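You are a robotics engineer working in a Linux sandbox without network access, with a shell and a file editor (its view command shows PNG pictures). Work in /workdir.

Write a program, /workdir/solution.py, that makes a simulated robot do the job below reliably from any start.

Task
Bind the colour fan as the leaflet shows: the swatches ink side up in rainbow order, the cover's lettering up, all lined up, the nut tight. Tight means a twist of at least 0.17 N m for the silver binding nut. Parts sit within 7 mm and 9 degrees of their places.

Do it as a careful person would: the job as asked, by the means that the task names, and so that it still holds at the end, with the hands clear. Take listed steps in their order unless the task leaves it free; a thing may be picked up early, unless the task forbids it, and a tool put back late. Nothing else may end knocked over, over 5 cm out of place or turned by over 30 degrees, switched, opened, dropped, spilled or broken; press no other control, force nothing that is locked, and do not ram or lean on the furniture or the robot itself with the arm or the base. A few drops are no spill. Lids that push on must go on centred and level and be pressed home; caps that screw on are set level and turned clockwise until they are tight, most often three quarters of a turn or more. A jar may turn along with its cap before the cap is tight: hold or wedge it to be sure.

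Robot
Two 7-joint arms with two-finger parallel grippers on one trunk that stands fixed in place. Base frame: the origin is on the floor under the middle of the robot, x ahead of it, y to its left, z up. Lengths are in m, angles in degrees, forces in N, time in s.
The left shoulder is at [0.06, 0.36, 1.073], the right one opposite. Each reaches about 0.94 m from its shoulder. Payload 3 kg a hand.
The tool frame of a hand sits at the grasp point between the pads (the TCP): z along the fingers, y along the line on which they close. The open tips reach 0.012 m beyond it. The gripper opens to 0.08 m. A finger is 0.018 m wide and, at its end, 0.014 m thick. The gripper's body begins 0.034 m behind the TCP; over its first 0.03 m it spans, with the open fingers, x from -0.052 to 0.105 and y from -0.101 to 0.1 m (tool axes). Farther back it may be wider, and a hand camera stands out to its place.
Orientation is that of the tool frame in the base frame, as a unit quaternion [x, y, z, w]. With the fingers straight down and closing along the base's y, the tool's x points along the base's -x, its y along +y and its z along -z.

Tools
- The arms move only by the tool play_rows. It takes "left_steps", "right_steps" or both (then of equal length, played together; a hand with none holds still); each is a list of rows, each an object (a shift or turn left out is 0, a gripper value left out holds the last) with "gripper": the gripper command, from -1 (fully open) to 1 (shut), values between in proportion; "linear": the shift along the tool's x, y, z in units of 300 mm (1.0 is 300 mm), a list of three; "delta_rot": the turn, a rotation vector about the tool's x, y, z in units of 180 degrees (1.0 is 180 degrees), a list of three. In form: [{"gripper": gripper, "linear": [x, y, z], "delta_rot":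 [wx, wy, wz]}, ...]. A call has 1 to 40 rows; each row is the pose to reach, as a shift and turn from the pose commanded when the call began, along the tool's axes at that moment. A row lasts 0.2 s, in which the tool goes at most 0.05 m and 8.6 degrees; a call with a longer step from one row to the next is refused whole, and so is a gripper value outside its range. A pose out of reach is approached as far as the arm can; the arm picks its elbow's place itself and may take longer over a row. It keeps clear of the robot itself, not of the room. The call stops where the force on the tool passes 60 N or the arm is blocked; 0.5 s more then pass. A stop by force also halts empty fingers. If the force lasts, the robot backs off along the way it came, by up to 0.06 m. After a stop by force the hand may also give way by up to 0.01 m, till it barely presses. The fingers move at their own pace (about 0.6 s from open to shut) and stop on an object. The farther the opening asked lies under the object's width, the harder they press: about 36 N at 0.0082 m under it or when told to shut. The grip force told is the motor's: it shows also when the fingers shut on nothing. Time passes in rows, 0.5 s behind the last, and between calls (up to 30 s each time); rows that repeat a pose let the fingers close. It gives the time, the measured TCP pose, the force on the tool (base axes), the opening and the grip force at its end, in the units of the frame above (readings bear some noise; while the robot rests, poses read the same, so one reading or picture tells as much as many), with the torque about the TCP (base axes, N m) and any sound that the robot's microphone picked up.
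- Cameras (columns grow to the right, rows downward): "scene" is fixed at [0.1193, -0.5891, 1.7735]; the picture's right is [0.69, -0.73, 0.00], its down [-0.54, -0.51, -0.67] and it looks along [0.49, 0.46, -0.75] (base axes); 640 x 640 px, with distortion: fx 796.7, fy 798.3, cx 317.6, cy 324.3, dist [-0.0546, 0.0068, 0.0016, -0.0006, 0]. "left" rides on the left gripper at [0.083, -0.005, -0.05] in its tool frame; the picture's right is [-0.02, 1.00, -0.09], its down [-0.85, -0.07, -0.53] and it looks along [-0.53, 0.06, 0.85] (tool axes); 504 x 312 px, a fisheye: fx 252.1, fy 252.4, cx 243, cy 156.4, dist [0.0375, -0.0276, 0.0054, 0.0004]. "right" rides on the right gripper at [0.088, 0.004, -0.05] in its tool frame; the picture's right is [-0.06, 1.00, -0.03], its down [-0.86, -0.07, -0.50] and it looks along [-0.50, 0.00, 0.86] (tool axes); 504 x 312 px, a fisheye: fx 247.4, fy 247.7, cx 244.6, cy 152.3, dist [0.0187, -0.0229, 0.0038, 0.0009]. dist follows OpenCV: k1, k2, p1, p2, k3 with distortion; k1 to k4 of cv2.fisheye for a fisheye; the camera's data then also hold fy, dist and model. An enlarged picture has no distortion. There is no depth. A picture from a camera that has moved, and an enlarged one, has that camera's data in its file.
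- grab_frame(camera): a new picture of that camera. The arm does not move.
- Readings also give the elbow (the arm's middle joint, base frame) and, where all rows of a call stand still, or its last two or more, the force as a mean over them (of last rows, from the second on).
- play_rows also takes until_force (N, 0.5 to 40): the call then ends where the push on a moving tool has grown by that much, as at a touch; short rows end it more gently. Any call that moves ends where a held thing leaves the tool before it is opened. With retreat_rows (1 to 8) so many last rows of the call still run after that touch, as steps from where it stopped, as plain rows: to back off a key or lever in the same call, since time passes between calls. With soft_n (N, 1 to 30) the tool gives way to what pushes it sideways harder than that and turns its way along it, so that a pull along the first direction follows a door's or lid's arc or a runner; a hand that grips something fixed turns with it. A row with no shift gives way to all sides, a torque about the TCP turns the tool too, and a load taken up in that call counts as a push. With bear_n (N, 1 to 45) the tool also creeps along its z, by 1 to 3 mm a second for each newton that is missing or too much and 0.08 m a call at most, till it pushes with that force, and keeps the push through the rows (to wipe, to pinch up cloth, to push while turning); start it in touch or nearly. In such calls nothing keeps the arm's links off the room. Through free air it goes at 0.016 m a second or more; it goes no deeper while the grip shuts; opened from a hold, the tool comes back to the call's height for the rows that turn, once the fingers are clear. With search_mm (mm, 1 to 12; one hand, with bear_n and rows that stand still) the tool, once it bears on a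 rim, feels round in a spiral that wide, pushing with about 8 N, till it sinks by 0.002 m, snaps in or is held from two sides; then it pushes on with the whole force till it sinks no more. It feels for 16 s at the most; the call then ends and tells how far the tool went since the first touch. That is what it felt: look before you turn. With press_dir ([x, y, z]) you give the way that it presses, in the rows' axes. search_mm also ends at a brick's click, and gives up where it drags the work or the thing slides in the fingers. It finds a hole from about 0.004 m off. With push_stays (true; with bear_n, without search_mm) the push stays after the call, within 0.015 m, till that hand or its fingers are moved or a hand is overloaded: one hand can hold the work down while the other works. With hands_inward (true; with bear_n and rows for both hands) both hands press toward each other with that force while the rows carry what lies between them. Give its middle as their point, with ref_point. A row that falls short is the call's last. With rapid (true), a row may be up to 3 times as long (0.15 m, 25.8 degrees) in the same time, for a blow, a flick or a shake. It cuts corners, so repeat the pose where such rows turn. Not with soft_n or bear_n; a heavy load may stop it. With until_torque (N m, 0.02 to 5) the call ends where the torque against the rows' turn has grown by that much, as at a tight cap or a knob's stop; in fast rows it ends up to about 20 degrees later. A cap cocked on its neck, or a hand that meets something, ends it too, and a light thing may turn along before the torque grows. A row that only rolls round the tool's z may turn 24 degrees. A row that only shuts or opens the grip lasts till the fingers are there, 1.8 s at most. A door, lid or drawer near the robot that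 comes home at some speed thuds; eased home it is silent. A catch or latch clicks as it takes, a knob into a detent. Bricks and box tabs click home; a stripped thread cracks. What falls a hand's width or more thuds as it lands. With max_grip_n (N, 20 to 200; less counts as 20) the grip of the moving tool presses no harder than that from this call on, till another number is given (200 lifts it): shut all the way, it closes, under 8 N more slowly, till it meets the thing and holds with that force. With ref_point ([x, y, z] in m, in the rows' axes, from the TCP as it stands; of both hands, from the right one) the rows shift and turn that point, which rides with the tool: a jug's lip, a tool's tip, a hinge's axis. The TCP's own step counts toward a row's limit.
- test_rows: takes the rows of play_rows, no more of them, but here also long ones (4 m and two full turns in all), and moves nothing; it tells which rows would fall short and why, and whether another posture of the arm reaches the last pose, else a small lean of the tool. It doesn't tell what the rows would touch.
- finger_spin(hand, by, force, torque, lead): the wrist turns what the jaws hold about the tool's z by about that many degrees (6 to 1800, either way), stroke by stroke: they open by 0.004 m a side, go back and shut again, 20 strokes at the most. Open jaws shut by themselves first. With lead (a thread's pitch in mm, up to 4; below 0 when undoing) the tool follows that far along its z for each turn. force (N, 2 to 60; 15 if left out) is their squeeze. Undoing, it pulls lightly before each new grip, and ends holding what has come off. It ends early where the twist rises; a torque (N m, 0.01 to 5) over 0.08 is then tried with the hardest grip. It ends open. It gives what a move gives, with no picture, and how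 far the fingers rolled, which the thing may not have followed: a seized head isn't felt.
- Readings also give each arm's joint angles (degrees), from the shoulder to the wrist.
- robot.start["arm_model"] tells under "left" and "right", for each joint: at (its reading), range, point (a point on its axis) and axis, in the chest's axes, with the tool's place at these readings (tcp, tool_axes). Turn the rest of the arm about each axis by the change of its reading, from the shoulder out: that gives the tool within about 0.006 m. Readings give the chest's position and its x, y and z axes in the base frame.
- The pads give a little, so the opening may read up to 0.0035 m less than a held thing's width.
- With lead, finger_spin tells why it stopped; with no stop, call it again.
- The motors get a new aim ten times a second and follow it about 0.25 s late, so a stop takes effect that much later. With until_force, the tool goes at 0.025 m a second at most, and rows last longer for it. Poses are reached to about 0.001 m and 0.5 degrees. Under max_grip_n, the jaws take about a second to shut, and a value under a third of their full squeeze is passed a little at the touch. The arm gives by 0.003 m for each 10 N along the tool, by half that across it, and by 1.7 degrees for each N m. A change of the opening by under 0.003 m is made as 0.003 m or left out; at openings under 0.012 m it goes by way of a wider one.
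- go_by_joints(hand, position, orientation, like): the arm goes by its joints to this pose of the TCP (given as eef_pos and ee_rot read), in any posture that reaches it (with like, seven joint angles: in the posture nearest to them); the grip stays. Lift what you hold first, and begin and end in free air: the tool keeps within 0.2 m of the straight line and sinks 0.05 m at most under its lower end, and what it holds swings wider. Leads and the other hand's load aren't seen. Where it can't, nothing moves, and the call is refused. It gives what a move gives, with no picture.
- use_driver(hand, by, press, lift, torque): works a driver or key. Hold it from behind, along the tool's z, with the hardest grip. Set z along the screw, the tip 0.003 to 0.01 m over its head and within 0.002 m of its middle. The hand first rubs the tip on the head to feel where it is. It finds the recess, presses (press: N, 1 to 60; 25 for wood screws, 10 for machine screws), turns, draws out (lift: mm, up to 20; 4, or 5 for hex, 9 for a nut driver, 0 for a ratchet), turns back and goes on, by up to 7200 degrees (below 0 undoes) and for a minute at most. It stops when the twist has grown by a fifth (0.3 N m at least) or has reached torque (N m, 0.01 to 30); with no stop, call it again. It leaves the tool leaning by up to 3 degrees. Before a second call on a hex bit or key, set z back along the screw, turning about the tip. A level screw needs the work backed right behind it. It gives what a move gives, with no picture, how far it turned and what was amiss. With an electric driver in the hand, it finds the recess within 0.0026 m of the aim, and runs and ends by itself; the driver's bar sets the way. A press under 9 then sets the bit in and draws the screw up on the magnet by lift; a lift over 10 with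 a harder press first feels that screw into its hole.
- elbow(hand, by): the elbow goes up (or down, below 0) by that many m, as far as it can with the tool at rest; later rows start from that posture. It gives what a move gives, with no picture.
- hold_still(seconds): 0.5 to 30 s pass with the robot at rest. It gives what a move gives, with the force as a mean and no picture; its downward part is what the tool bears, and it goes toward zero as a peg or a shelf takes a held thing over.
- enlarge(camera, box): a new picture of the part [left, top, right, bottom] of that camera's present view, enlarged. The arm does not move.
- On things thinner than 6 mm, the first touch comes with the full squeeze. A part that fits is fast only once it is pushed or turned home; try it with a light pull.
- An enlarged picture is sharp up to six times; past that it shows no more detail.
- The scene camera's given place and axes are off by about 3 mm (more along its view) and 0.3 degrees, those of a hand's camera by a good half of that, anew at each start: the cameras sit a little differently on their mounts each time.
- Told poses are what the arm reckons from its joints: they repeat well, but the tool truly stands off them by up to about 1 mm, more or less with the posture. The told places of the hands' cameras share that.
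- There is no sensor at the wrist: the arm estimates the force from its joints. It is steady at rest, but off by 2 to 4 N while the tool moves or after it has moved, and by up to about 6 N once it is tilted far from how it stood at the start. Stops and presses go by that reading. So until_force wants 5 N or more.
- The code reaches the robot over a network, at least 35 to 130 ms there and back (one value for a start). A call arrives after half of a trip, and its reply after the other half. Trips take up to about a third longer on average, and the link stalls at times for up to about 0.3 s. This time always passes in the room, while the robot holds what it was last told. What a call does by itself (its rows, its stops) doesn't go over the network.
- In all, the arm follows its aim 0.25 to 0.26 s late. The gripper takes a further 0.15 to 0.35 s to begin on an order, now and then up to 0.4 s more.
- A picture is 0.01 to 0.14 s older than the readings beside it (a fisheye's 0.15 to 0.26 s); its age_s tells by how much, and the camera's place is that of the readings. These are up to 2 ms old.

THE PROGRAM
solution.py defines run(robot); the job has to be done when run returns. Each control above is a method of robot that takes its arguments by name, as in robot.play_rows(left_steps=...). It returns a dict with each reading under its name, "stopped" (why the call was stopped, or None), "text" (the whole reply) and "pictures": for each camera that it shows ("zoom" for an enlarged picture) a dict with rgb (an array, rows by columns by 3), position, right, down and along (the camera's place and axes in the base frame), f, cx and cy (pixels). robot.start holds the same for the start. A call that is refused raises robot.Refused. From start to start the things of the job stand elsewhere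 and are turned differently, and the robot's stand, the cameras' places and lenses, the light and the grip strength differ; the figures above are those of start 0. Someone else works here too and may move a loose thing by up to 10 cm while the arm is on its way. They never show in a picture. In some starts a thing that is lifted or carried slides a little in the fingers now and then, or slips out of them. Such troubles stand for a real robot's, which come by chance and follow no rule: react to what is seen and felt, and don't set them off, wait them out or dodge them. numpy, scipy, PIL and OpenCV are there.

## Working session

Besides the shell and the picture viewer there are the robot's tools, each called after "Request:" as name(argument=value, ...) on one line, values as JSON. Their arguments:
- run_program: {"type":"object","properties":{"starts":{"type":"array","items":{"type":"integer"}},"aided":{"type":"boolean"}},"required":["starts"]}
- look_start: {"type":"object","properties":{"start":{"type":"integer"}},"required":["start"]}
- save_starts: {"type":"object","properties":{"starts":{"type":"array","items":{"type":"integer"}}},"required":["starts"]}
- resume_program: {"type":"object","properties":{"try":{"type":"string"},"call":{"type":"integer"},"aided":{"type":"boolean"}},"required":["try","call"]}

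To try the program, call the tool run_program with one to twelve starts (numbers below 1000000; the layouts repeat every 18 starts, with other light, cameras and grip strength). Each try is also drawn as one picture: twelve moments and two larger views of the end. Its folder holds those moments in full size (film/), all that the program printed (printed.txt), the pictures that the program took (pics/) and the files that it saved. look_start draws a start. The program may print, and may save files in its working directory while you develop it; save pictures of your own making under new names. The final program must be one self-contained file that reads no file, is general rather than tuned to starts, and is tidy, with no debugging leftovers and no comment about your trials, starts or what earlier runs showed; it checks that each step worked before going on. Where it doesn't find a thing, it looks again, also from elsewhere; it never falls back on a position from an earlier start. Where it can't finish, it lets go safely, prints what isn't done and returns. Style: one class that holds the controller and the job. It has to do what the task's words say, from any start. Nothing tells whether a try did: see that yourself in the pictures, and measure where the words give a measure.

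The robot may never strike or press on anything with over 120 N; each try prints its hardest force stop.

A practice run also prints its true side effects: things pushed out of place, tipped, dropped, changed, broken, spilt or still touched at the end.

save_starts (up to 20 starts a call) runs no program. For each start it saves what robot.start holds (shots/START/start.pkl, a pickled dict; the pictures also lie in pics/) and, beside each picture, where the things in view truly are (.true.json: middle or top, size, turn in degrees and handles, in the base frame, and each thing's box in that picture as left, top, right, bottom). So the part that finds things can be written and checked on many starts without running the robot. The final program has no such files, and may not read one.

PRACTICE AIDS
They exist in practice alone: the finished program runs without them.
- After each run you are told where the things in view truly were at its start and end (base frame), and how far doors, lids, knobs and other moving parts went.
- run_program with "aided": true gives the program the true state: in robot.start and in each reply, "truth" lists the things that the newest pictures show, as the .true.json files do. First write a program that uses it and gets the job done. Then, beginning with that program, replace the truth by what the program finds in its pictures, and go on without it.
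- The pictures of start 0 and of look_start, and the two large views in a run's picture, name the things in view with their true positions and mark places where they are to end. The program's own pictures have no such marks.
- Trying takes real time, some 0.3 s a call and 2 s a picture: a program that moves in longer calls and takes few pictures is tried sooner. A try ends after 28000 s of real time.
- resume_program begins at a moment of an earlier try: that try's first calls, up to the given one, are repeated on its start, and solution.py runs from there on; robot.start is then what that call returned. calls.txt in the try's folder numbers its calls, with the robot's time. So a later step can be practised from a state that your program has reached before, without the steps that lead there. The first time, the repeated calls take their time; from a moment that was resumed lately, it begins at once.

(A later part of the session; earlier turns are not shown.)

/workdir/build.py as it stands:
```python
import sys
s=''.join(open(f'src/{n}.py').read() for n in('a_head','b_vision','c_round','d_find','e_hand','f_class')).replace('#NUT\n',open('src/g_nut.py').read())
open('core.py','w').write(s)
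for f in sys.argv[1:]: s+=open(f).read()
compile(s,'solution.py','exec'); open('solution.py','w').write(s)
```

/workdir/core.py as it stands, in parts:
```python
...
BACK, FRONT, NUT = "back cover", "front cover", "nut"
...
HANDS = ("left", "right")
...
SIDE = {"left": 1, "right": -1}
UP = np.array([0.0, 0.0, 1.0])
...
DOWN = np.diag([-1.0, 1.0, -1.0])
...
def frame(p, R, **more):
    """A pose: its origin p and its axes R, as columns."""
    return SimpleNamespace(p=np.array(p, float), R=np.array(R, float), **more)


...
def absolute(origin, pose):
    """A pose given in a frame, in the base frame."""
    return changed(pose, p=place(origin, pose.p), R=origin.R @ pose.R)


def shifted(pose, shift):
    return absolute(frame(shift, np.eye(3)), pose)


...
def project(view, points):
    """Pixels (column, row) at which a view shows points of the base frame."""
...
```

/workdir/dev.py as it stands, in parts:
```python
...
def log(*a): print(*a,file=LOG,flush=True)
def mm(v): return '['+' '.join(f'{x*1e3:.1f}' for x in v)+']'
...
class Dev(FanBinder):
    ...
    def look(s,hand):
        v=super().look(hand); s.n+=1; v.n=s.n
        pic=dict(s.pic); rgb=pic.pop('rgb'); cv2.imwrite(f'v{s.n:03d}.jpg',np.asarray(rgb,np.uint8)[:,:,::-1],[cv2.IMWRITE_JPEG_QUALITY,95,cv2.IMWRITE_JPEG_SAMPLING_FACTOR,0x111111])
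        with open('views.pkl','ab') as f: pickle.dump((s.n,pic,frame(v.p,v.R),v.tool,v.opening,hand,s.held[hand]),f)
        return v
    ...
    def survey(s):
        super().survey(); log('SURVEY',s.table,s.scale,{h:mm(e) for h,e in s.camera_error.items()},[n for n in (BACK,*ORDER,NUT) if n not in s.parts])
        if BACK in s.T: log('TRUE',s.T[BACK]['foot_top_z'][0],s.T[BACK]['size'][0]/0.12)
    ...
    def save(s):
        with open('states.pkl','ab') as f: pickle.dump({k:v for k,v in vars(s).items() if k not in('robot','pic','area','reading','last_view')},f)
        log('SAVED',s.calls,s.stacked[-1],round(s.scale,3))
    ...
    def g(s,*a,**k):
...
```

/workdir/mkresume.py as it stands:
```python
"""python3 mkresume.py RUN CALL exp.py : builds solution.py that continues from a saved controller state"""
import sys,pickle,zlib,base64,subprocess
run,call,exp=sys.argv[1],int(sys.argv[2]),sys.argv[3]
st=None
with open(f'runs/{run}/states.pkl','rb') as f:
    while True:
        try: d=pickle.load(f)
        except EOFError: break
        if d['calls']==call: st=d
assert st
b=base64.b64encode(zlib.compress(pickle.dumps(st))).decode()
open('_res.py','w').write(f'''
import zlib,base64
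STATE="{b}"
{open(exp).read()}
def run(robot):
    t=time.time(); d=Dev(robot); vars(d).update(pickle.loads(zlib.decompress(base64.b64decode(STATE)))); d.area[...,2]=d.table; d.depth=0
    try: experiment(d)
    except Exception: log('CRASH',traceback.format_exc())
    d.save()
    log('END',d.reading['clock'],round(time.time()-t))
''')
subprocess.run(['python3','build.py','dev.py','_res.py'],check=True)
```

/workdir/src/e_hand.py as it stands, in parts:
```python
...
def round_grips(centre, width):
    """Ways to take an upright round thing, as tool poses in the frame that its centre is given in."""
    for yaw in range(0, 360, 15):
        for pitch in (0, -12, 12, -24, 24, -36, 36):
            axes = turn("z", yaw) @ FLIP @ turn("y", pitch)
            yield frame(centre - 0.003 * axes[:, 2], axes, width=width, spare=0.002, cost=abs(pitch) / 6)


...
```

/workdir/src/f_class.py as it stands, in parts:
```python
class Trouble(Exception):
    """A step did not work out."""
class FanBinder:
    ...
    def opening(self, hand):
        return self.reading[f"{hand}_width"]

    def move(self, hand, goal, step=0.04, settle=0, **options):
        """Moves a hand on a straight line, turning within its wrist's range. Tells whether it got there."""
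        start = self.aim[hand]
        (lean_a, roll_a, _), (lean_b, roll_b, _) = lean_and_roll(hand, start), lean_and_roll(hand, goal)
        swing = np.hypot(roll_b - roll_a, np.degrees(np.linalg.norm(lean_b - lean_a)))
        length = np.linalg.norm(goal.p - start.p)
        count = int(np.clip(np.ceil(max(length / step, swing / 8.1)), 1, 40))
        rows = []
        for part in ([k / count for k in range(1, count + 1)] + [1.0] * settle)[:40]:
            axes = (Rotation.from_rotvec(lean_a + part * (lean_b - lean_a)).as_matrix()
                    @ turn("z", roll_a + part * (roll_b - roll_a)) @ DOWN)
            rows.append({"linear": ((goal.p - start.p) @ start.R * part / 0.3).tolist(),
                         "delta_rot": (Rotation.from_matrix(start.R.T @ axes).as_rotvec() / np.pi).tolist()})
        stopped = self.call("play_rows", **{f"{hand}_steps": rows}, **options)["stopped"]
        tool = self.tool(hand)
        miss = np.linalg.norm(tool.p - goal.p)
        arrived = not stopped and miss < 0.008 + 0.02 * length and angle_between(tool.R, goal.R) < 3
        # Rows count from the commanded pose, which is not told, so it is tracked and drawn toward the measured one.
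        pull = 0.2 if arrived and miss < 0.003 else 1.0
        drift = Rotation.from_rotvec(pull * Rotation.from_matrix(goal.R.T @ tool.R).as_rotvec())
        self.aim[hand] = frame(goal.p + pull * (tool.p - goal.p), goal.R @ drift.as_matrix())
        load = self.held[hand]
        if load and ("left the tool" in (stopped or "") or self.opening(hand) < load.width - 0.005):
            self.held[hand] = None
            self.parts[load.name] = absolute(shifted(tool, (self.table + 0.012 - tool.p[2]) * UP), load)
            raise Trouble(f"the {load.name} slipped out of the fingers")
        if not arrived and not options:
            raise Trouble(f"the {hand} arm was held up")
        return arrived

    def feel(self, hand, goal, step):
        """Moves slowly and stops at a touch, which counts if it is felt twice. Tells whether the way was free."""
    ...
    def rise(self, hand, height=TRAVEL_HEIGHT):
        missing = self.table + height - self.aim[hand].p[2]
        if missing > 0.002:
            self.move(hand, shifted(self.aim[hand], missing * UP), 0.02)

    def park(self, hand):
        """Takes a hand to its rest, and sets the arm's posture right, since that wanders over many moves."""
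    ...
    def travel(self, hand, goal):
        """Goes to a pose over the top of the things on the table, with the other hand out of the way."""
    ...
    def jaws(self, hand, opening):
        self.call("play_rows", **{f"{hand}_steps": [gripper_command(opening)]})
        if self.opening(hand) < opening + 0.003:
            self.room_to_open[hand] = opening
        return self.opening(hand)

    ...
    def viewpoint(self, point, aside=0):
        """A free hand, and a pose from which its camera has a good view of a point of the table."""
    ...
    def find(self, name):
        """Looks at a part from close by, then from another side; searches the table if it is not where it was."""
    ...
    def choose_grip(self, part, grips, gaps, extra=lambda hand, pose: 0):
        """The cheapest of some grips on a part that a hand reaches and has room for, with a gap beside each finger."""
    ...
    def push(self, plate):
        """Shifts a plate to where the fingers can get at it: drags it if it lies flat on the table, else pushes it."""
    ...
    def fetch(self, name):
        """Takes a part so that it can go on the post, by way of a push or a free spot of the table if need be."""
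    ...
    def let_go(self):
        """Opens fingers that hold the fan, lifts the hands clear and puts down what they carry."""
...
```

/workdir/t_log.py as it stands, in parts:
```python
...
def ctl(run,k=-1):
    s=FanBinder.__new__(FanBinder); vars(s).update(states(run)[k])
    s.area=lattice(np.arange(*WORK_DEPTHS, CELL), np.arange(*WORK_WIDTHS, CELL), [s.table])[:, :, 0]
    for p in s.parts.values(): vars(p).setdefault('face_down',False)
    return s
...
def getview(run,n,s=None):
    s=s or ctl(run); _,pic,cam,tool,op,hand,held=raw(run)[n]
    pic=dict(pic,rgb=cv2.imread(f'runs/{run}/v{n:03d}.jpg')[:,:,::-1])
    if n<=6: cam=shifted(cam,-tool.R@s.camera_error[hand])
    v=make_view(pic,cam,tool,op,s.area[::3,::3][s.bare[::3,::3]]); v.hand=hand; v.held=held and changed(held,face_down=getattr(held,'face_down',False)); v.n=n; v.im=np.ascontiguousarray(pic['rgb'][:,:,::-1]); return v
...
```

```bash
cd /workdir && grep -vE "^ *#" runs/041_start50/log.txt | sed 's/^ *//' | grep -vE "^TAKE|^take|^fetch|^FETCH|^on_post" | cut -c1-125 | head -70; sed -n '/TURN_OVER/,/PUT_DOWN/p' runs/041_start50/log.txt | sed 's/play_rows //; s/^ *//' | cut -c1-130 | head -18; tail -1 runs/041_start50/log.txt
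```

```text
ADD_PLATE blue
find -> <blue[719.0 62.9 748.2] h155.0 t0.0 sup=1 mis=0.000625> v22 true [0.72, 0.064, 0.745] 155.0 3
find -> <blue[719.5 63.6 748.2] h155.0 t0.0 sup=0.985 mis=0.00493> v23 true [0.72, 0.064, 0.745] 155.0 3
choose_grip -> <[-9.1 0.0 4.0] h0.0 t0.0 cos=1.02 ope=0.0492 left> v23 
check_load -> v25 v25 <blue[8.5 0.2 5.9] h-0.1 t2.7 sup=0.962 mis=0.00973>
THREAD left
check_load -> v26 v26 <blue[8.4 0.2 6.0] h0.0 t2.5 sup=0.968 mis=0.00973>
check_load -> v27 v27 <blue[8.4 0.2 6.0] h-0.0 t2.4 sup=0.96 mis=0.00973>
sight_post -> [642.0 10.6 775.4] v27 <purple[657.7 53.4 742.6] h-110.2 t0.0 sup=0.942 mis=0.0134>[642.0 10.8 742.6]
check_load -> v28 v28 <blue[8.4 0.2 6.0] h0.0 t2.4 sup=0.935 mis=0.00973>
check_load -> v29 v29 <blue[8.4 0.2 6.0] h0.0 t2.5 sup=0.944 mis=0.00973>
check_load -> v30 v30 <blue[8.4 0.2 6.0] h0.0 t2.4 sup=0.893 mis=0.00973>
look_at_laid -> <blue[657.5 54.2 745.2] h-109.8 t0.0 sup=0.992 mis=0.0021> v31 
SAVED 128 blue 1.031
None
J [39.6, 40.3, -15.3, 95.9, 14.0, 48.3, 88.2] [-27.5, -12.9, -0.3, 152.8, -0.2, 39.9, -28.0]
find -> <front cover[803.6 -21.7 749.2] h-175.5 t0.0 sup=0.962 mis=0.000678> v32 true [0.804, -0.022, 0.747] -175.0 0
choose_grip -> <[11.6 0.0 3.7] h0.0 t12.0 cos=5.66 ope=0.0492 right> v32 
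check_load -> v34 v34 <front cover[-11.2 -0.0 12.3] h0.2 t12.0 sup=0.917 mis=0.00039>
PUT_DOWN right
choose_spot -> <front cover[676.0 -99.0 734.9] h124.3 t0.0> v34 
find -> <front cover[676.3 -99.6 734.9] h124.0 t0.0 sup=1 mis=0.00349> v35 true [0.677, -0.1, 0.733] 124.0 0
choose_grip -> <[-9.1 0.0 4.0] h0.0 t0.0 cos=1.62 ope=0.0492 right> v35 
check_load -> v37 v37 <front cover[9.8 0.0 8.0] h0.3 t0.3 sup=0.996 mis=0.00836>
TURN_OVER right
check_load -> v38 v38 <front cover[9.8 -0.0 8.0] h0.3 t0.3 sup=0.999 mis=0.00836>
turn_over -> left v38 
PUT_DOWN left
choose_spot -> <front cover[676.0 -99.0 734.9] h120.1 t0.0> v38 
find -> <front cover[675.8 -99.5 734.9] h120.0 t0.0 sup=1 mis=0.00391 fac=1> v39 true [0.676, -0.1, 0.733] 120.0 180
choose_grip -> <[-9.1 0.0 4.0] h0.0 t0.0 cos=1.62 ope=0.0492 right> v39 
check_load -> v41 v41 <front cover[10.4 -0.0 7.7] h0.1 t0.2 sup=0.996 mis=0.00899 fac=1>
TURN_OVER right
check_load -> v42 v42 <front cover[10.4 -0.1 7.7] h0.1 t0.2 sup=0.999 mis=0.00899 fac=1>
turn_over -> left v42 
PUT_DOWN left
choose_spot -> <front cover[757.0 108.0 734.9] h-120.0 t0.0> v42 
find -> <front cover[756.2 108.9 734.9] h-120.0 t0.0 sup=1 mis=0.0108> v43 true [0.757, 0.109, 0.733] -120.0 0
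choose_grip -> <[-9.1 0.0 4.0] h0.0 t0.0 cos=1.69 ope=0.0492 left> v43 
check_load -> v45 v45 <front cover[8.8 0.1 8.1] h-0.5 t0.0 sup=0.983 mis=0.00168>
PUT_DOWN left
choose_spot -> <front cover[757.0 117.0 734.9] h-120.0 t0.0> v45 
find -> <front cover[756.6 119.1 734.9] h-120.0 t0.0 sup=1 mis=0.00778> v46 true [0.757, 0.119, 0.733] -120.0 0
SAVED 237 blue 1.029
END 533.5 187
TURN_OVER right
#164 right [690.8 -0.0 971.0] y-0.1 t90.0 F[1.0, -4.1, 1.4] Mz0.16 w0.0398 g65.2 J59 @394.9 
check_load -> v38 v38 <front cover[9.8 -0.0 8.0] h0.3 t0.3 sup=0.999 mis=0.00836>
#166 left [420.6 549.9 950.8] y-0.2 t0.4 F[-0.9, 0.3, 1.0] Mz0.09 w0.058 g0.0 J-0 @396.9 
#167 left [662.9 166.5 973.4] y-0.3 t89.9 F[-1.9, 2.2, -1.8] Mz0.18 w0.058 g0.1 J14 @399.9 
#168 left [662.6 16.5 972.3] y-0.3 t89.9 F[-2.8, -0.2, -1.0] Mz0.27 w0.058 g0.0 J20 @403.5 
#169 left [662.6 16.5 971.6] y-0.2 t90.0 F[-2.5, 0.0, -1.1] Mz0.33 w0.0403 g64.9 J20 @404.8 
#170 right [691.0 0.0 970.3] y-0.2 t90.0 F[1.3, -2.3, 0.3] Mz0.23 w0.058 g0.0 J59 @405.8 
#171 right [690.5 -99.7 971.0] y-0.2 t90.0 F[1.9, -2.7, 1.3] Mz0.24 w0.058 g0.0 J58 @407.4 
#172 right [419.2 -549.3 951.2] y-0.1 t0.2 F[0.1, -1.8, 0.4] Mz0.14 w0.058 g0.0 J49 @411.0 
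#173 go_by_joints right [419.4 -549.9 950.4] y-0.1 t0.2 F[1.1, -2.5, -0.8] Mz0.17 w0.058 g0.1 J0 @413.1  TEXT 
#174 left [689.8 1.6 971.6] y0.2 t0.3 F[0.3, 1.2, -0.4] Mz0.04 w0.0403 g65.0 J-10 @416.2 
turn_over -> left v38 
PUT_DOWN left
TURN_OVER right
#197 right [689.4 0.7 970.1] y-0.2 t89.8 F[1.2, -2.9, 0.4] Mz0.26 w0.0398 g64.8 J71 @460.6 
check_load -> v42 v42 <front cover[10.4 -0.1 7.7] h0.1 t0.2 sup=0.999 mis=0.00899 fac=1>
#199 left [420.5 550.1 951.7] y-0.2 t0.3 F[-0.2, 0.8, 0.2] Mz0.1 w0.0582 g0.1 J-1 @462.0 
END 533.5 187
```

```bash
cd /workdir && cat > x_drop.py <<'E'
def experiment(d):
    d.push(d.find('front cover')); d.find('front cover')
    rng=np.random.default_rng(1)
    for k in range(10):
        try:
            h=d.fetch(NUT)
            spot=d.area[d.racks&(d.area[...,1]>0)&(d.area[...,1]<0.45)]; spot=spot[rng.integers(len(spot))]+[*rng.normal(0,0.008,2),0]
            d.travel(h,frame(spot+0.09*UP,DOWN)); d.held[h]=None; d.jaws(h,0.04); d.parts[NUT].p=spot.copy()
        except Trouble: d.let_go()
        d.call('hold_still',seconds=2); d.T={}; d.call('grab_frame',camera='scene'); t=d.T.get(NUT); log('DROP',mm(spot),t and (t['centre'],t['tilt']))
        try: d.find(NUT)
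        except Trouble: break
        if t and t['tilt']>20: break
E
python3 mkresume.py 041_start50 237 x_drop.py; tail -1 runs/041_start50/calls.txt
```

```text
334 533.6 s enlarge
```

Request:
resume_program(try="041_start50", call=333, aided=true)

```text
start 50: the program ran to its end; ended at 626 s after 54 calls; force stops 0; side effects: sf nut was dropped, not set down; picture: runs/042_start50/film.png
truly, at the start (base frame, m): fan back cover middle [0.729, 0.197, 0.754], turned -160.0 degrees; purple swatch middle [0.81, -0.093, 0.746], turned 5.0 degrees; blue swatch middle [0.73, 0.537, 0.732], turned 13.0 degrees; teal swatch middle [0.771, 0.318, 0.746], turned 18.0 degrees; green swatch middle [0.816, -0.164, 0.742], turned 4.0 degrees; yellow swatch middle [0.746, 0.467, 0.741], turned 13.0 degrees; orange swatch middle [0.821, -0.236, 0.732], turned 5.0 degrees; red swatch middle [0.761, 0.397, 0.746], turned 13.0 degrees; fan front cover middle [0.804, -0.022, 0.747], turned 5.0 degrees; silver binding nut middle [0.617, 0.393, 0.74], turned 94.0 degrees; drying rack middle [0.811, 0.443, 0.738], turned -106.0 degrees; drying rack middle [0.83, -0.089, 0.738], turned -41.0 degrees
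truly, at the end (base frame, m): fan back cover middle [0.658, 0.054, 0.754], turned 70.0 degrees; purple swatch middle [0.658, 0.054, 0.741], turned 70.0 degrees; blue swatch middle [0.657, 0.055, 0.744], turned 71.0 degrees; teal swatch middle [0.771, 0.318, 0.746], turned 18.0 degrees; green swatch middle [0.817, -0.17, 0.741], turned -1.0 degrees; yellow swatch middle [0.745, 0.468, 0.741], turned 13.0 degrees; orange swatch middle [0.821, -0.236, 0.732], turned 5.0 degrees; red swatch middle [0.764, 0.392, 0.746], turned 8.0 degrees; fan front cover middle [0.709, 0.004, 0.746], turned 19.0 degrees; silver binding nut middle [0.806, 0.445, 0.743], turned -104.0 degrees; drying rack middle [0.811, 0.443, 0.738], turned -106.0 degrees; colour fan leaflet middle [1.015, 0.159, 0.857], turned -93.0 degrees
```

```bash
cd /workdir; grep -vE "^ *#" runs/042_start50/log.txt | sed 's/^ *//' | grep -vE "^TAKE|^take|^fetch|^FETCH|^on_post" | cut -c1-125 | head -30; sed -n '/PUSH/,/find ->/p' runs/042_start50/log.txt | sed 's/play_rows //; s/^ *//' | cut -c1-110 | head -14; ls runs/042_start50/*.jpg | head -8 | xargs -n1 basename | tr '\n' ' '
```

```text
find -> <front cover[684.9 -6.8 750.2] h-166.1 t7.5 sup=0.921 fac=1> v56 true [0.685, -0.006, 0.747] -166.0 172
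PUSH <front cover[684.9 -6.8 750.2] h-166.1 t7.5 sup=0.921 fac=1>
choose_grip -> <[77.1 0.1 2.3] h179.6 t7.5 cos=2.48 right way[23.3 5.7 -0.0]> v56 
find -> <front cover[708.8 4.7 747.9] h-161.6 t13.9 sup=0.923 fac=1> v57 true [0.709, 0.004, 0.746] -161.0 166
find -> <nut[615.0 392.4 730.8] h0.0 t0.0 sup=0.565> v58 true [0.617, 0.393, 0.74] -86.0 0
choose_grip -> <[0.0 0.0 14.5] h0.0 t0.0 cos=0.696 ope=0.0417 left> v58 
check_load -> v60 v60 <nut[-0.5 0.2 14.5] h0.0 t0.3 sup=0.537>
DROP [778.6 449.6 730.8] ([0.806, 0.445, 0.743], 90)
find -> <nut[810.2 443.2 730.8] h0.0 t0.0 sup=0.449> v61 true [0.806, 0.445, 0.743] 76.0 90
SAVED 291 blue 1.029
END 625.4 70
PUSH <front cover[684.9 -6.8 750.2] h-166.1 t7.5 sup=0.921 fac=1>
choose_grip -> <[77.1 0.1 2.3] h179.6 t7.5 cos=2.48 right way[23.3 5.7 -0.0]> v56 
#262 right [683.0 -6.6 846.0] y29.4 t0.3 F[0.6, -2.8, -0.6] Mz0.13 w0.0 g44.6 J23 @564.5 
#263 right [610.5 -24.5 820.9] y-166.0 t0.1 F[1.8, -2.7, -0.7] Mz0.02 w0.0 g45.1 J50 @569.4 
#264 right [610.4 -24.6 787.3] y-166.2 t0.1 F[0.4, -2.6, 0.1] Mz0.13 w0.0 g45.2 J47 @571.0 
#265 right [610.2 -25.0 761.9] y-166.2 t0.1 F[0.8, -2.5, 0.8] Mz0.13 w0.0 g45.0 J44 @574.2 
#266 right [639.6 -17.6 761.5] y-166.3 t0.1 F[-0.8, -0.8, -0.6] Mz0.11 w0.0 g44.7 J44 @577.0 
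#267 right [636.7 -17.8 763.6] y-166.3 t0.1 F[0.9, -0.6, -1.3] Mz0.07 w0.0 g44.3 J44 @577.8 
#268 right [636.6 -19.1 820.9] y-166.3 t0.1 F[0.9, -2.0, 0.5] Mz-0.01 w0.0 g44.8 J49 @579.1 
#269 right [420.9 -551.3 950.6] y-0.1 t0.5 F[0.8, -1.7, 0.1] Mz0.1 w0.0 g45.2 J42 @584.5 
#270 go_by_joints right [419.8 -550.2 950.4] y0.1 t0.1 F[0.8, -2.1, 0.0] Mz0.12 w0.0 g44.6 J0 @586.5  TEXT 
#271 right [686.0 -7.2 845.7] y29.4 t0.2 F[-0.2, -1.7, -0.4] Mz0.14 w0.0 g44.6 J19 @590.8 
find -> <front cover[708.8 4.7 747.9] h-161.6 t13.9 sup=0.923 fac=1> v57 true [0.709, 0.004, 0.746] -161.0 166
v047.jpg v048.jpg v049.jpg v050.jpg v051.jpg v052.jpg v053.jpg v054.jpg 
```

```bash
cd /workdir && python3 - <<'E'
import cv2,numpy as np
a=[cv2.imread(f'runs/042_start50/v0{n}.jpg') for n in (58,61)]
z=[cv2.resize(i[210:350,200:340],(504,504),interpolation=cv2.INTER_CUBIC) for i in a]
cv2.imwrite('view/m.png',np.hstack([a[1],z[0],z[1]]))
E
```

```text
(no output)
```

View /workdir/view/m.png

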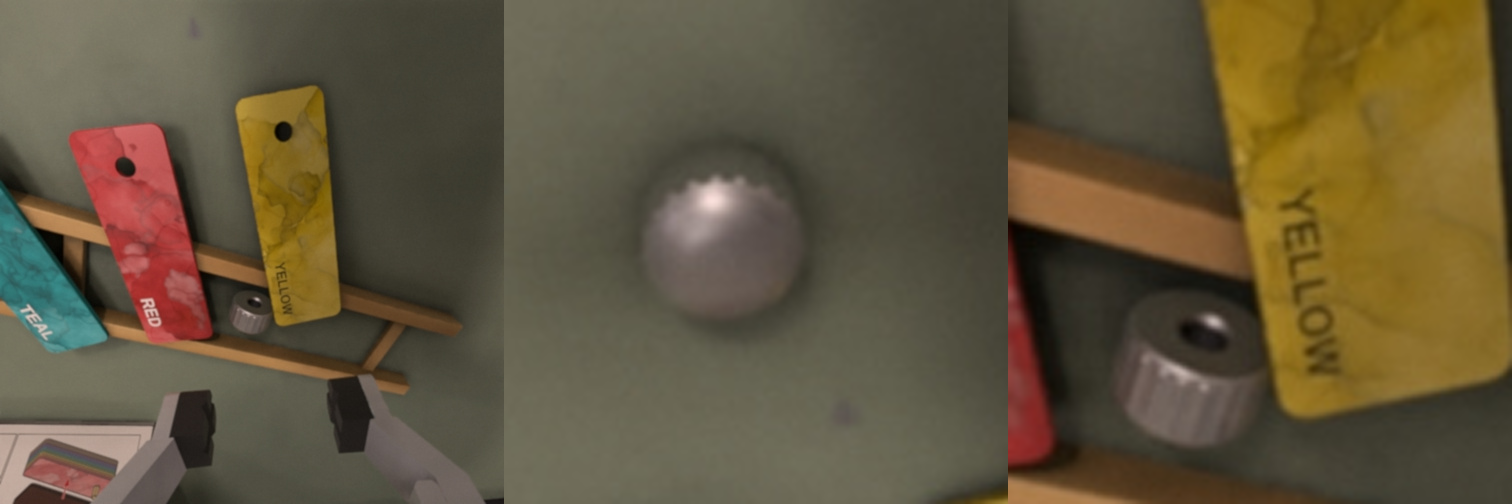

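```bash
cd /workdir && cat > x_data.py <<'E'

def run(robot):
    d=Dev(robot); Dev.t0=1e6; rng=np.random.default_rng(int(1e4*robot.start['left_eef_pos'][0]))
    try:
        d.survey(); d.save()
        def truth():
            d.T={}; d.call('grab_frame',camera='scene')
            for h in HANDS:
                if NUT not in d.T: d.call('grab_frame',camera=h)
            return d.T[NUT]
        for k in range(7):
            t=truth(); c=np.array(t['centre']); ns=[]
            if c[2]<0.6: break
            for aside in (0,90,180,270):
                with suppress(Trouble):
                    h,pose=d.viewpoint(c+[*rng.normal(0,.004,2),-.01],aside); d.travel(h,pose); ns.append(d.look(h).n)
            t=truth(); c=np.array(t['centre'])
            log('DATA',repr((ns,t['centre'],t['tilt'],t['yaw'])))
            if k==6: break
            for j in range(4):
                part=frame(c,np.eye(3),name=NUT); g=d.choose_grip(part,round_grips(0.003*UP,0.026),(0.008,0.004))
                if g is None: raise Trouble('no grip')
                h=g.hand; pose=absolute(part,g); d.jaws(h,g.opening); d.travel(h,shifted(pose,-0.03*pose.R[:,2])); d.feel(h,pose,0.003); d.jaws(h,0.008); d.rise(h)
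                if d.opening(h)>0.012: break
                d.failed_grips.append(pose); c=np.array(truth()['centre'])
            cells=d.area[d.racks&(d.area[...,1]*SIDE[h]>-0.1)&(d.area[...,0]<0.8)]; spot=cells[rng.integers(len(cells))]+[*rng.normal(0,0.006,2),0]
            d.travel(h,frame(spot+0.09*UP,DOWN)); d.jaws(h,0.04); d.call('hold_still',seconds=2); d.park(h)
    except Exception: log('CRASH',traceback.format_exc())
E
python3 build.py dev.py x_data.py
```

```text
(no output)
```

Request:
run_program(starts=[57,73,67,56,71,64], aided=true)

```text
start 57: the program ran to its end; ended at 77 s after 40 calls; force stops 0; side effects: sf nut is still touched; picture: runs/043_start57/film.png
truly, at the start (base frame, m): fan back cover middle [0.865, 0.008, 0.761], turned 69.0 degrees; purple swatch middle [0.73, 0.226, 0.756], turned -176.0 degrees; blue swatch middle [0.737, 0.155, 0.756], turned 18.0 degrees; teal swatch middle [0.742, 0.073, 0.756], turned -139.0 degrees; green swatch middle [0.724, 0.298, 0.756], turned -1.0 degrees; yellow swatch middle [0.664, -0.179, 0.756], turned -171.0 degrees; orange swatch middle [0.694, -0.398, 0.756], turned -173.0 degrees; red swatch middle [0.687, -0.323, 0.756], turned -2.0 degrees; fan front cover middle [0.681, -0.25, 0.757], turned -178.0 degrees; silver binding nut middle [0.739, -0.049, 0.748], turned -25.0 degrees; drying rack middle [0.686, -0.288, 0.748], turned -82.0 degrees; drying rack middle [0.74, 0.189, 0.748], turned -86.0 degrees
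truly, at the end (base frame, m): fan back cover middle [0.865, 0.008, 0.761], turned 69.0 degrees; purple swatch middle [0.73, 0.226, 0.756], turned -176.0 degrees; blue swatch middle [0.737, 0.155, 0.756], turned 18.0 degrees; teal swatch middle [0.742, 0.073, 0.756], turned -139.0 degrees; green swatch middle [0.724, 0.298, 0.756], turned -1.0 degrees; yellow swatch middle [0.664, -0.179, 0.756], turned -171.0 degrees; orange swatch middle [0.694, -0.398, 0.756], turned -173.0 degrees; red swatch middle [0.687, -0.323, 0.756], turned -2.0 degrees; fan front cover middle [0.681, -0.25, 0.757], turned -178.0 degrees; silver binding nut middle [0.764, 0.037, 0.825], turned -154.0 degrees; drying rack middle [0.74, 0.189, 0.748], turned -86.0 degrees; colour fan leaflet middle [1.055, -0.142, 0.881], turned -91.0 degrees; drying rack middle [0.686, -0.288, 0.748], turned -82.0 degrees

start 73: the program ran to its end; ended at 288 s after 152 calls; force stops 0; side effects: sf nut was dropped, not set down; picture: runs/043_start73/film.png
truly, at the start (base frame, m): fan back cover middle [0.598, -0.113, 0.754], turned -64.0 degrees; purple swatch middle [0.715, -0.125, 0.746], turned -21.0 degrees; blue swatch middle [0.596, 0.393, 0.746], turned 19.0 degrees; teal swatch middle [0.663, 0.2, 0.733], turned 19.0 degrees; green swatch middle [0.731, -0.189, 0.746], turned -1.0 degrees; yellow swatch middle [0.618, 0.33, 0.746], turned 19.0 degrees; orange swatch middle [0.729, -0.256, 0.746], turned -1.0 degrees; red swatch middle [0.641, 0.267, 0.746], turned 20.0 degrees; fan front cover middle [0.732, -0.041, 0.747], turned -13.0 degrees; silver binding nut middle [0.611, -0.322, 0.74], turned -1.0 degrees; drying rack middle [0.602, 0.349, 0.738],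 turned -89.0 degrees; drying rack middle [0.716, -0.137, 0.738], turned -103.0 degrees
truly, at the end (base frame, m): fan back cover middle [0.598, -0.113, 0.754], turned -64.0 degrees; purple swatch middle [0.714, -0.128, 0.746], turned -17.0 degrees; blue swatch middle [0.596, 0.394, 0.746], turned 19.0 degrees; teal swatch middle [0.668, 0.184, 0.733], turned 7.0 degrees; green swatch middle [0.731, -0.189, 0.746], turned -1.0 degrees; yellow swatch middle [0.618, 0.33, 0.746], turned 19.0 degrees; orange swatch middle [0.729, -0.256, 0.745], turned -1.0 degrees; red swatch middle [0.646, 0.268, 0.745], turned 18.0 degrees; fan front cover middle [0.732, -0.04, 0.747], turned -21.0 degrees; silver binding nut middle [0.673, 0.241, 0.744], turned -153.0 degrees; drying rack middle [0.602, 0.35, 0.738], turned -89.0 degrees; colour fan leaflet middle [0.916, -0.074, 0.867], turned -88.0 degrees; drying rack middle [0.716, -0.137, 0.738], turned -103.0 degrees

start 67: the program ran to its end; ended at 154 s after 75 calls; force stops 0; side effects: none; picture: runs/043_start67/film.png
truly, at the start (base frame, m): fan back cover middle [0.755, 0.019, 0.757], turned 41.0 degrees; purple swatch middle [0.778, 0.286, 0.751], turned -15.0 degrees; blue swatch middle [0.803, 0.439, 0.751], turned 173.0 degrees; teal swatch middle [0.773, -0.186, 0.751], turned 145.0 degrees; green swatch middle [0.806, -0.118, 0.751], turned 135.0 degrees; yellow swatch middle [0.736, -0.246, 0.751], turned 142.0 degrees; orange swatch middle [0.701, -0.322, 0.751], turned 171.0 degrees; red swatch middle [0.768, 0.208, 0.751], turned -172.0 degrees; fan front cover middle [0.789, 0.358, 0.752], turned 146.0 degrees; silver binding nut middle [0.672, 0.211, 0.744], turned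 -13.0 degrees; drying rack middle [0.791, 0.322, 0.743], turned -99.0 degrees; drying rack middle [0.757, -0.22, 0.743], turned -118.0 degrees
truly, at the end (base frame, m): fan back cover middle [0.755, 0.019, 0.757], turned 41.0 degrees; purple swatch middle [0.778, 0.286, 0.751], turned -15.0 degrees; blue swatch middle [0.803, 0.439, 0.751], turned 173.0 degrees; teal swatch middle [0.773, -0.186, 0.751], turned 145.0 degrees; green swatch middle [0.806, -0.118, 0.751], turned 135.0 degrees; yellow swatch middle [0.736, -0.246, 0.751], turned 142.0 degrees; orange swatch middle [0.701, -0.322, 0.751], turned 171.0 degrees; red swatch middle [0.769, 0.207, 0.751], turned -173.0 degrees; fan front cover middle [0.789, 0.358, 0.752], turned 146.0 degrees; silver binding nut middle [0.795, 0.242, 0.744], turned 167.0 degrees; drying rack middle [0.791, 0.322, 0.743], turned -99.0 degrees; colour fan leaflet middle [1.034, 0.033, 0.872], turned -78.0 degrees

start 56: the program ran to its end; ended at 143 s after 73 calls; force stops 0; side effects: sf nut was dropped, not set down; picture: runs/043_start56/film.png
truly, at the start (base frame, m): fan back cover middle [0.808, -0.012, 0.767], turned -63.0 degrees; purple swatch middle [0.777, -0.39, 0.76], turned 23.0 degrees; blue swatch middle [0.762, -0.323, 0.76], turned -173.0 degrees; teal swatch middle [0.817, 0.273, 0.76], turned 11.0 degrees; green swatch middle [0.728, -0.182, 0.76], turned -175.0 degrees; yellow swatch middle [0.827, 0.135, 0.76], turned -179.0 degrees; orange swatch middle [0.74, -0.257, 0.76], turned 14.0 degrees; red swatch middle [0.818, 0.348, 0.76], turned 175.0 degrees; fan front cover middle [0.824, 0.204, 0.761], turned -167.0 degrees; silver binding nut middle [0.705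, -0.019, 0.753], turned -38.0 degrees; drying rack middle [0.826, 0.241, 0.752], turned -85.0 degrees; drying rack middle [0.754, -0.289, 0.752], turned -76.0 degrees
truly, at the end (base frame, m): fan back cover middle [0.808, -0.012, 0.767], turned -63.0 degrees; purple swatch middle [0.777, -0.39, 0.76], turned 23.0 degrees; blue swatch middle [0.762, -0.333, 0.76], turned -173.0 degrees; teal swatch middle [0.817, 0.273, 0.76], turned 11.0 degrees; green swatch middle [0.728, -0.182, 0.76], turned -175.0 degrees; yellow swatch middle [0.827, 0.135, 0.76], turned -179.0 degrees; orange swatch middle [0.739, -0.253, 0.76], turned 14.0 degrees; red swatch middle [0.818, 0.348, 0.76], turned 175.0 degrees; fan front cover middle [0.824, 0.204, 0.761], turned -167.0 degrees; silver binding nut middle [0.751, -0.302, 0.753], turned -110.0 degrees; drying rack middle [0.754, -0.289, 0.752], turned -76.0 degrees; colour fan leaflet middle [1.037, -0.049, 0.872], turned -92.0 degrees

start 71: the program ran to its end; ended at 135 s after 65 calls; force stops 0; side effects: sf nut on the floor; picture: runs/043_start71/film.png
truly, at the start (base frame, m): fan back cover middle [0.732, -0.067, 0.767], turned -99.0 degrees; purple swatch middle [0.836, -0.27, 0.762], turned 10.0 degrees; blue swatch middle [0.829, -0.411, 0.762], turned -171.0 degrees; teal swatch middle [0.829, 0.143, 0.762], turned -166.0 degrees; green swatch middle [0.822, 0.217, 0.762], turned -178.0 degrees; yellow swatch middle [0.834, -0.344, 0.762], turned -170.0 degrees; orange swatch middle [0.821, 0.287, 0.762], turned 20.0 degrees; red swatch middle [0.848, -0.19, 0.762], turned 2.0 degrees; fan front cover middle [0.839, 0.063, 0.763], turned -173.0 degrees; silver binding nut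 middle [0.674, -0.292, 0.754], turned -125.0 degrees; drying rack middle [0.834, 0.179, 0.754], turned -85.0 degrees; drying rack middle [0.841, -0.303, 0.754], turned -92.0 degrees
truly, at the end (base frame, m): fan back cover middle [0.732, -0.067, 0.767], turned -99.0 degrees; purple swatch middle [0.837, -0.27, 0.762], turned 10.0 degrees; blue swatch middle [0.829, -0.411, 0.762], turned -171.0 degrees; teal swatch middle [0.829, 0.143, 0.762], turned -166.0 degrees; green swatch middle [0.822, 0.217, 0.762], turned -178.0 degrees; yellow swatch middle [0.834, -0.341, 0.762], turned -176.0 degrees; orange swatch middle [0.821, 0.287, 0.762], turned 20.0 degrees; red swatch middle [0.848, -0.19, 0.762], turned 2.0 degrees; fan front cover middle [0.839, 0.063, 0.763], turned -173.0 degrees; silver binding nut middle [0.024, -4.041, 0.018], turned -108.0 degrees

start 64: the program ran to its end; ended at 124 s after 66 calls; force stops 0; side effects: sf nut on the floor; picture: runs/043_start64/film.png
truly, at the start (base frame, m): fan back cover middle [0.748, 0.01, 0.767], turned -31.0 degrees; purple swatch middle [0.803, 0.202, 0.76], turned 156.0 degrees; blue swatch middle [0.767, -0.162, 0.76], turned 163.0 degrees; teal swatch middle [0.88, 0.413, 0.76], turned 171.0 degrees; green swatch middle [0.855, 0.35, 0.76], turned 158.0 degrees; yellow swatch middle [0.767, -0.229, 0.76], turned 170.0 degrees; orange swatch middle [0.755, -0.377, 0.76], turned -11.0 degrees; red swatch middle [0.763, -0.306, 0.76], turned 180.0 degrees; fan front cover middle [0.832, 0.273, 0.761], turned 170.0 degrees; silver binding nut middle [0.772, 0.13, 0.754], turned -36.0 degrees; drying rack middle [0.77, -0.271, 0.752], turned -94.0 degrees
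truly, at the end (base frame, m): fan back cover middle [0.748, 0.01, 0.767], turned -31.0 degrees; purple swatch middle [0.803, 0.202, 0.76], turned 155.0 degrees; blue swatch middle [0.767, -0.162, 0.76], turned 163.0 degrees; teal swatch middle [0.89, 0.421, 0.76], turned 154.0 degrees; green swatch middle [0.856, 0.358, 0.76], turned 143.0 degrees; yellow swatch middle [0.767, -0.229, 0.76], turned 170.0 degrees; orange swatch middle [0.755, -0.377, 0.76], turned -11.0 degrees; red swatch middle [0.763, -0.306, 0.76], turned 180.0 degrees; fan front cover middle [0.832, 0.273, 0.761], turned 170.0 degrees; silver binding nut middle [-0.105, 0.732, 0.017], turned 10.0 degrees
```

```bash
cd /workdir && for d in runs/043_*; do echo $d; grep -E "^DATA|Error|Trouble:" $d/log.txt | cut -c1-100; done
```

```text
runs/043_start56
DATA ([7, 8, 9, 10], [0.705, -0.019, 0.753], 0, -38.0)
DATA ([11, 12, 13, 14], [0.71, -0.228, 0.768], 0, 141.0)
DATA ([15, 16, 17, 18], [0.751, -0.302, 0.753], 180, -110.0)
<run_path>.Trouble: no grip
runs/043_start57
DATA ([7, 8, 9, 10], [0.739, -0.049, 0.748], 0, -25.0)
<run_path>.Trouble: the right arm was held up
runs/043_start64
DATA ([7, 8, 9, 10], [0.772, 0.13, 0.754], 0, -36.0)
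DATA ([11, 12, 13, 14], [0.782, 0.389, 0.754], 0, 163.0)
runs/043_start67
DATA ([7, 8, 9, 10], [0.672, 0.211, 0.744], 0, -13.0)
DATA ([11, 12, 13, 14], [0.661, 0.252, 0.744], 0, 168.0)
DATA ([15, 16, 17, 18], [0.795, 0.242, 0.744], 180, 167.0)
<run_path>.Trouble: no grip
runs/043_start71
DATA ([7, 8, 9, 10], [0.674, -0.292, 0.754], 0, -125.0)
DATA ([11, 12, 13, 14], [0.77, -0.273, 0.758], 90, 140.0)
runs/043_start73
DATA ([7, 8, 9, 10], [0.611, -0.322, 0.74], 0, -1.0)
DATA ([11, 12, 13, 14], [0.696, -0.077, 0.754], 0, -176.0)
DATA ([15, 16, 17, 18], [0.652, -0.067, 0.74], 180, 57.0)
DATA ([19, 20], [0.783, 0.037, 0.74], 0, -38.0)
DATA ([21], [0.79, 0.043, 0.744], 90, 162.0)
DATA ([22, 23, 24, 25], [0.706, 0.181, 0.74], 180, 20.0)
DATA ([26, 27, 28, 29], [0.673, 0.241, 0.744], 90, -153.0)
```

```bash
cd /workdir && cat > t_nut.py <<'E'
import glob,sys,time
from t_log import *
def data():
    for d in sorted(glob.glob('runs/043_*')):
        run=d[5:]; s=ctl(run)
        for l in open(d+'/log.txt'):
            if l.startswith('DATA'):
                ns,c,t,y=eval(l[5:])
                if len(ns)>1: yield run,s,[getview(run,n,s) for n in ns],np.array(c),t,y
def crop(v,c,im=None,r=40,k=2):
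    u,w=np.round(project(v,c)).astype(int); im=v.im if im is None else im
    return cv2.resize(im[w-r:w+r,u-r:u+r],None,fx=k,fy=k,interpolation=cv2.INTER_CUBIC)
if __name__=='__main__':
    rows=[]
    for run,s,vs,c,t,y in data():
        if t or vs[0].n==11 and run[-2:] in('56','67'): rows.append(np.hstack([crop(v,c) for v in vs]+[crop(v,c,cv2.cvtColor(np.uint8(255*v.share['pale']),cv2.COLOR_GRAY2BGR)) for v in vs]))
    cv2.imwrite('view/m.png',np.vstack(rows))
E
python3 t_nut.py
```

```text
(no output)
```

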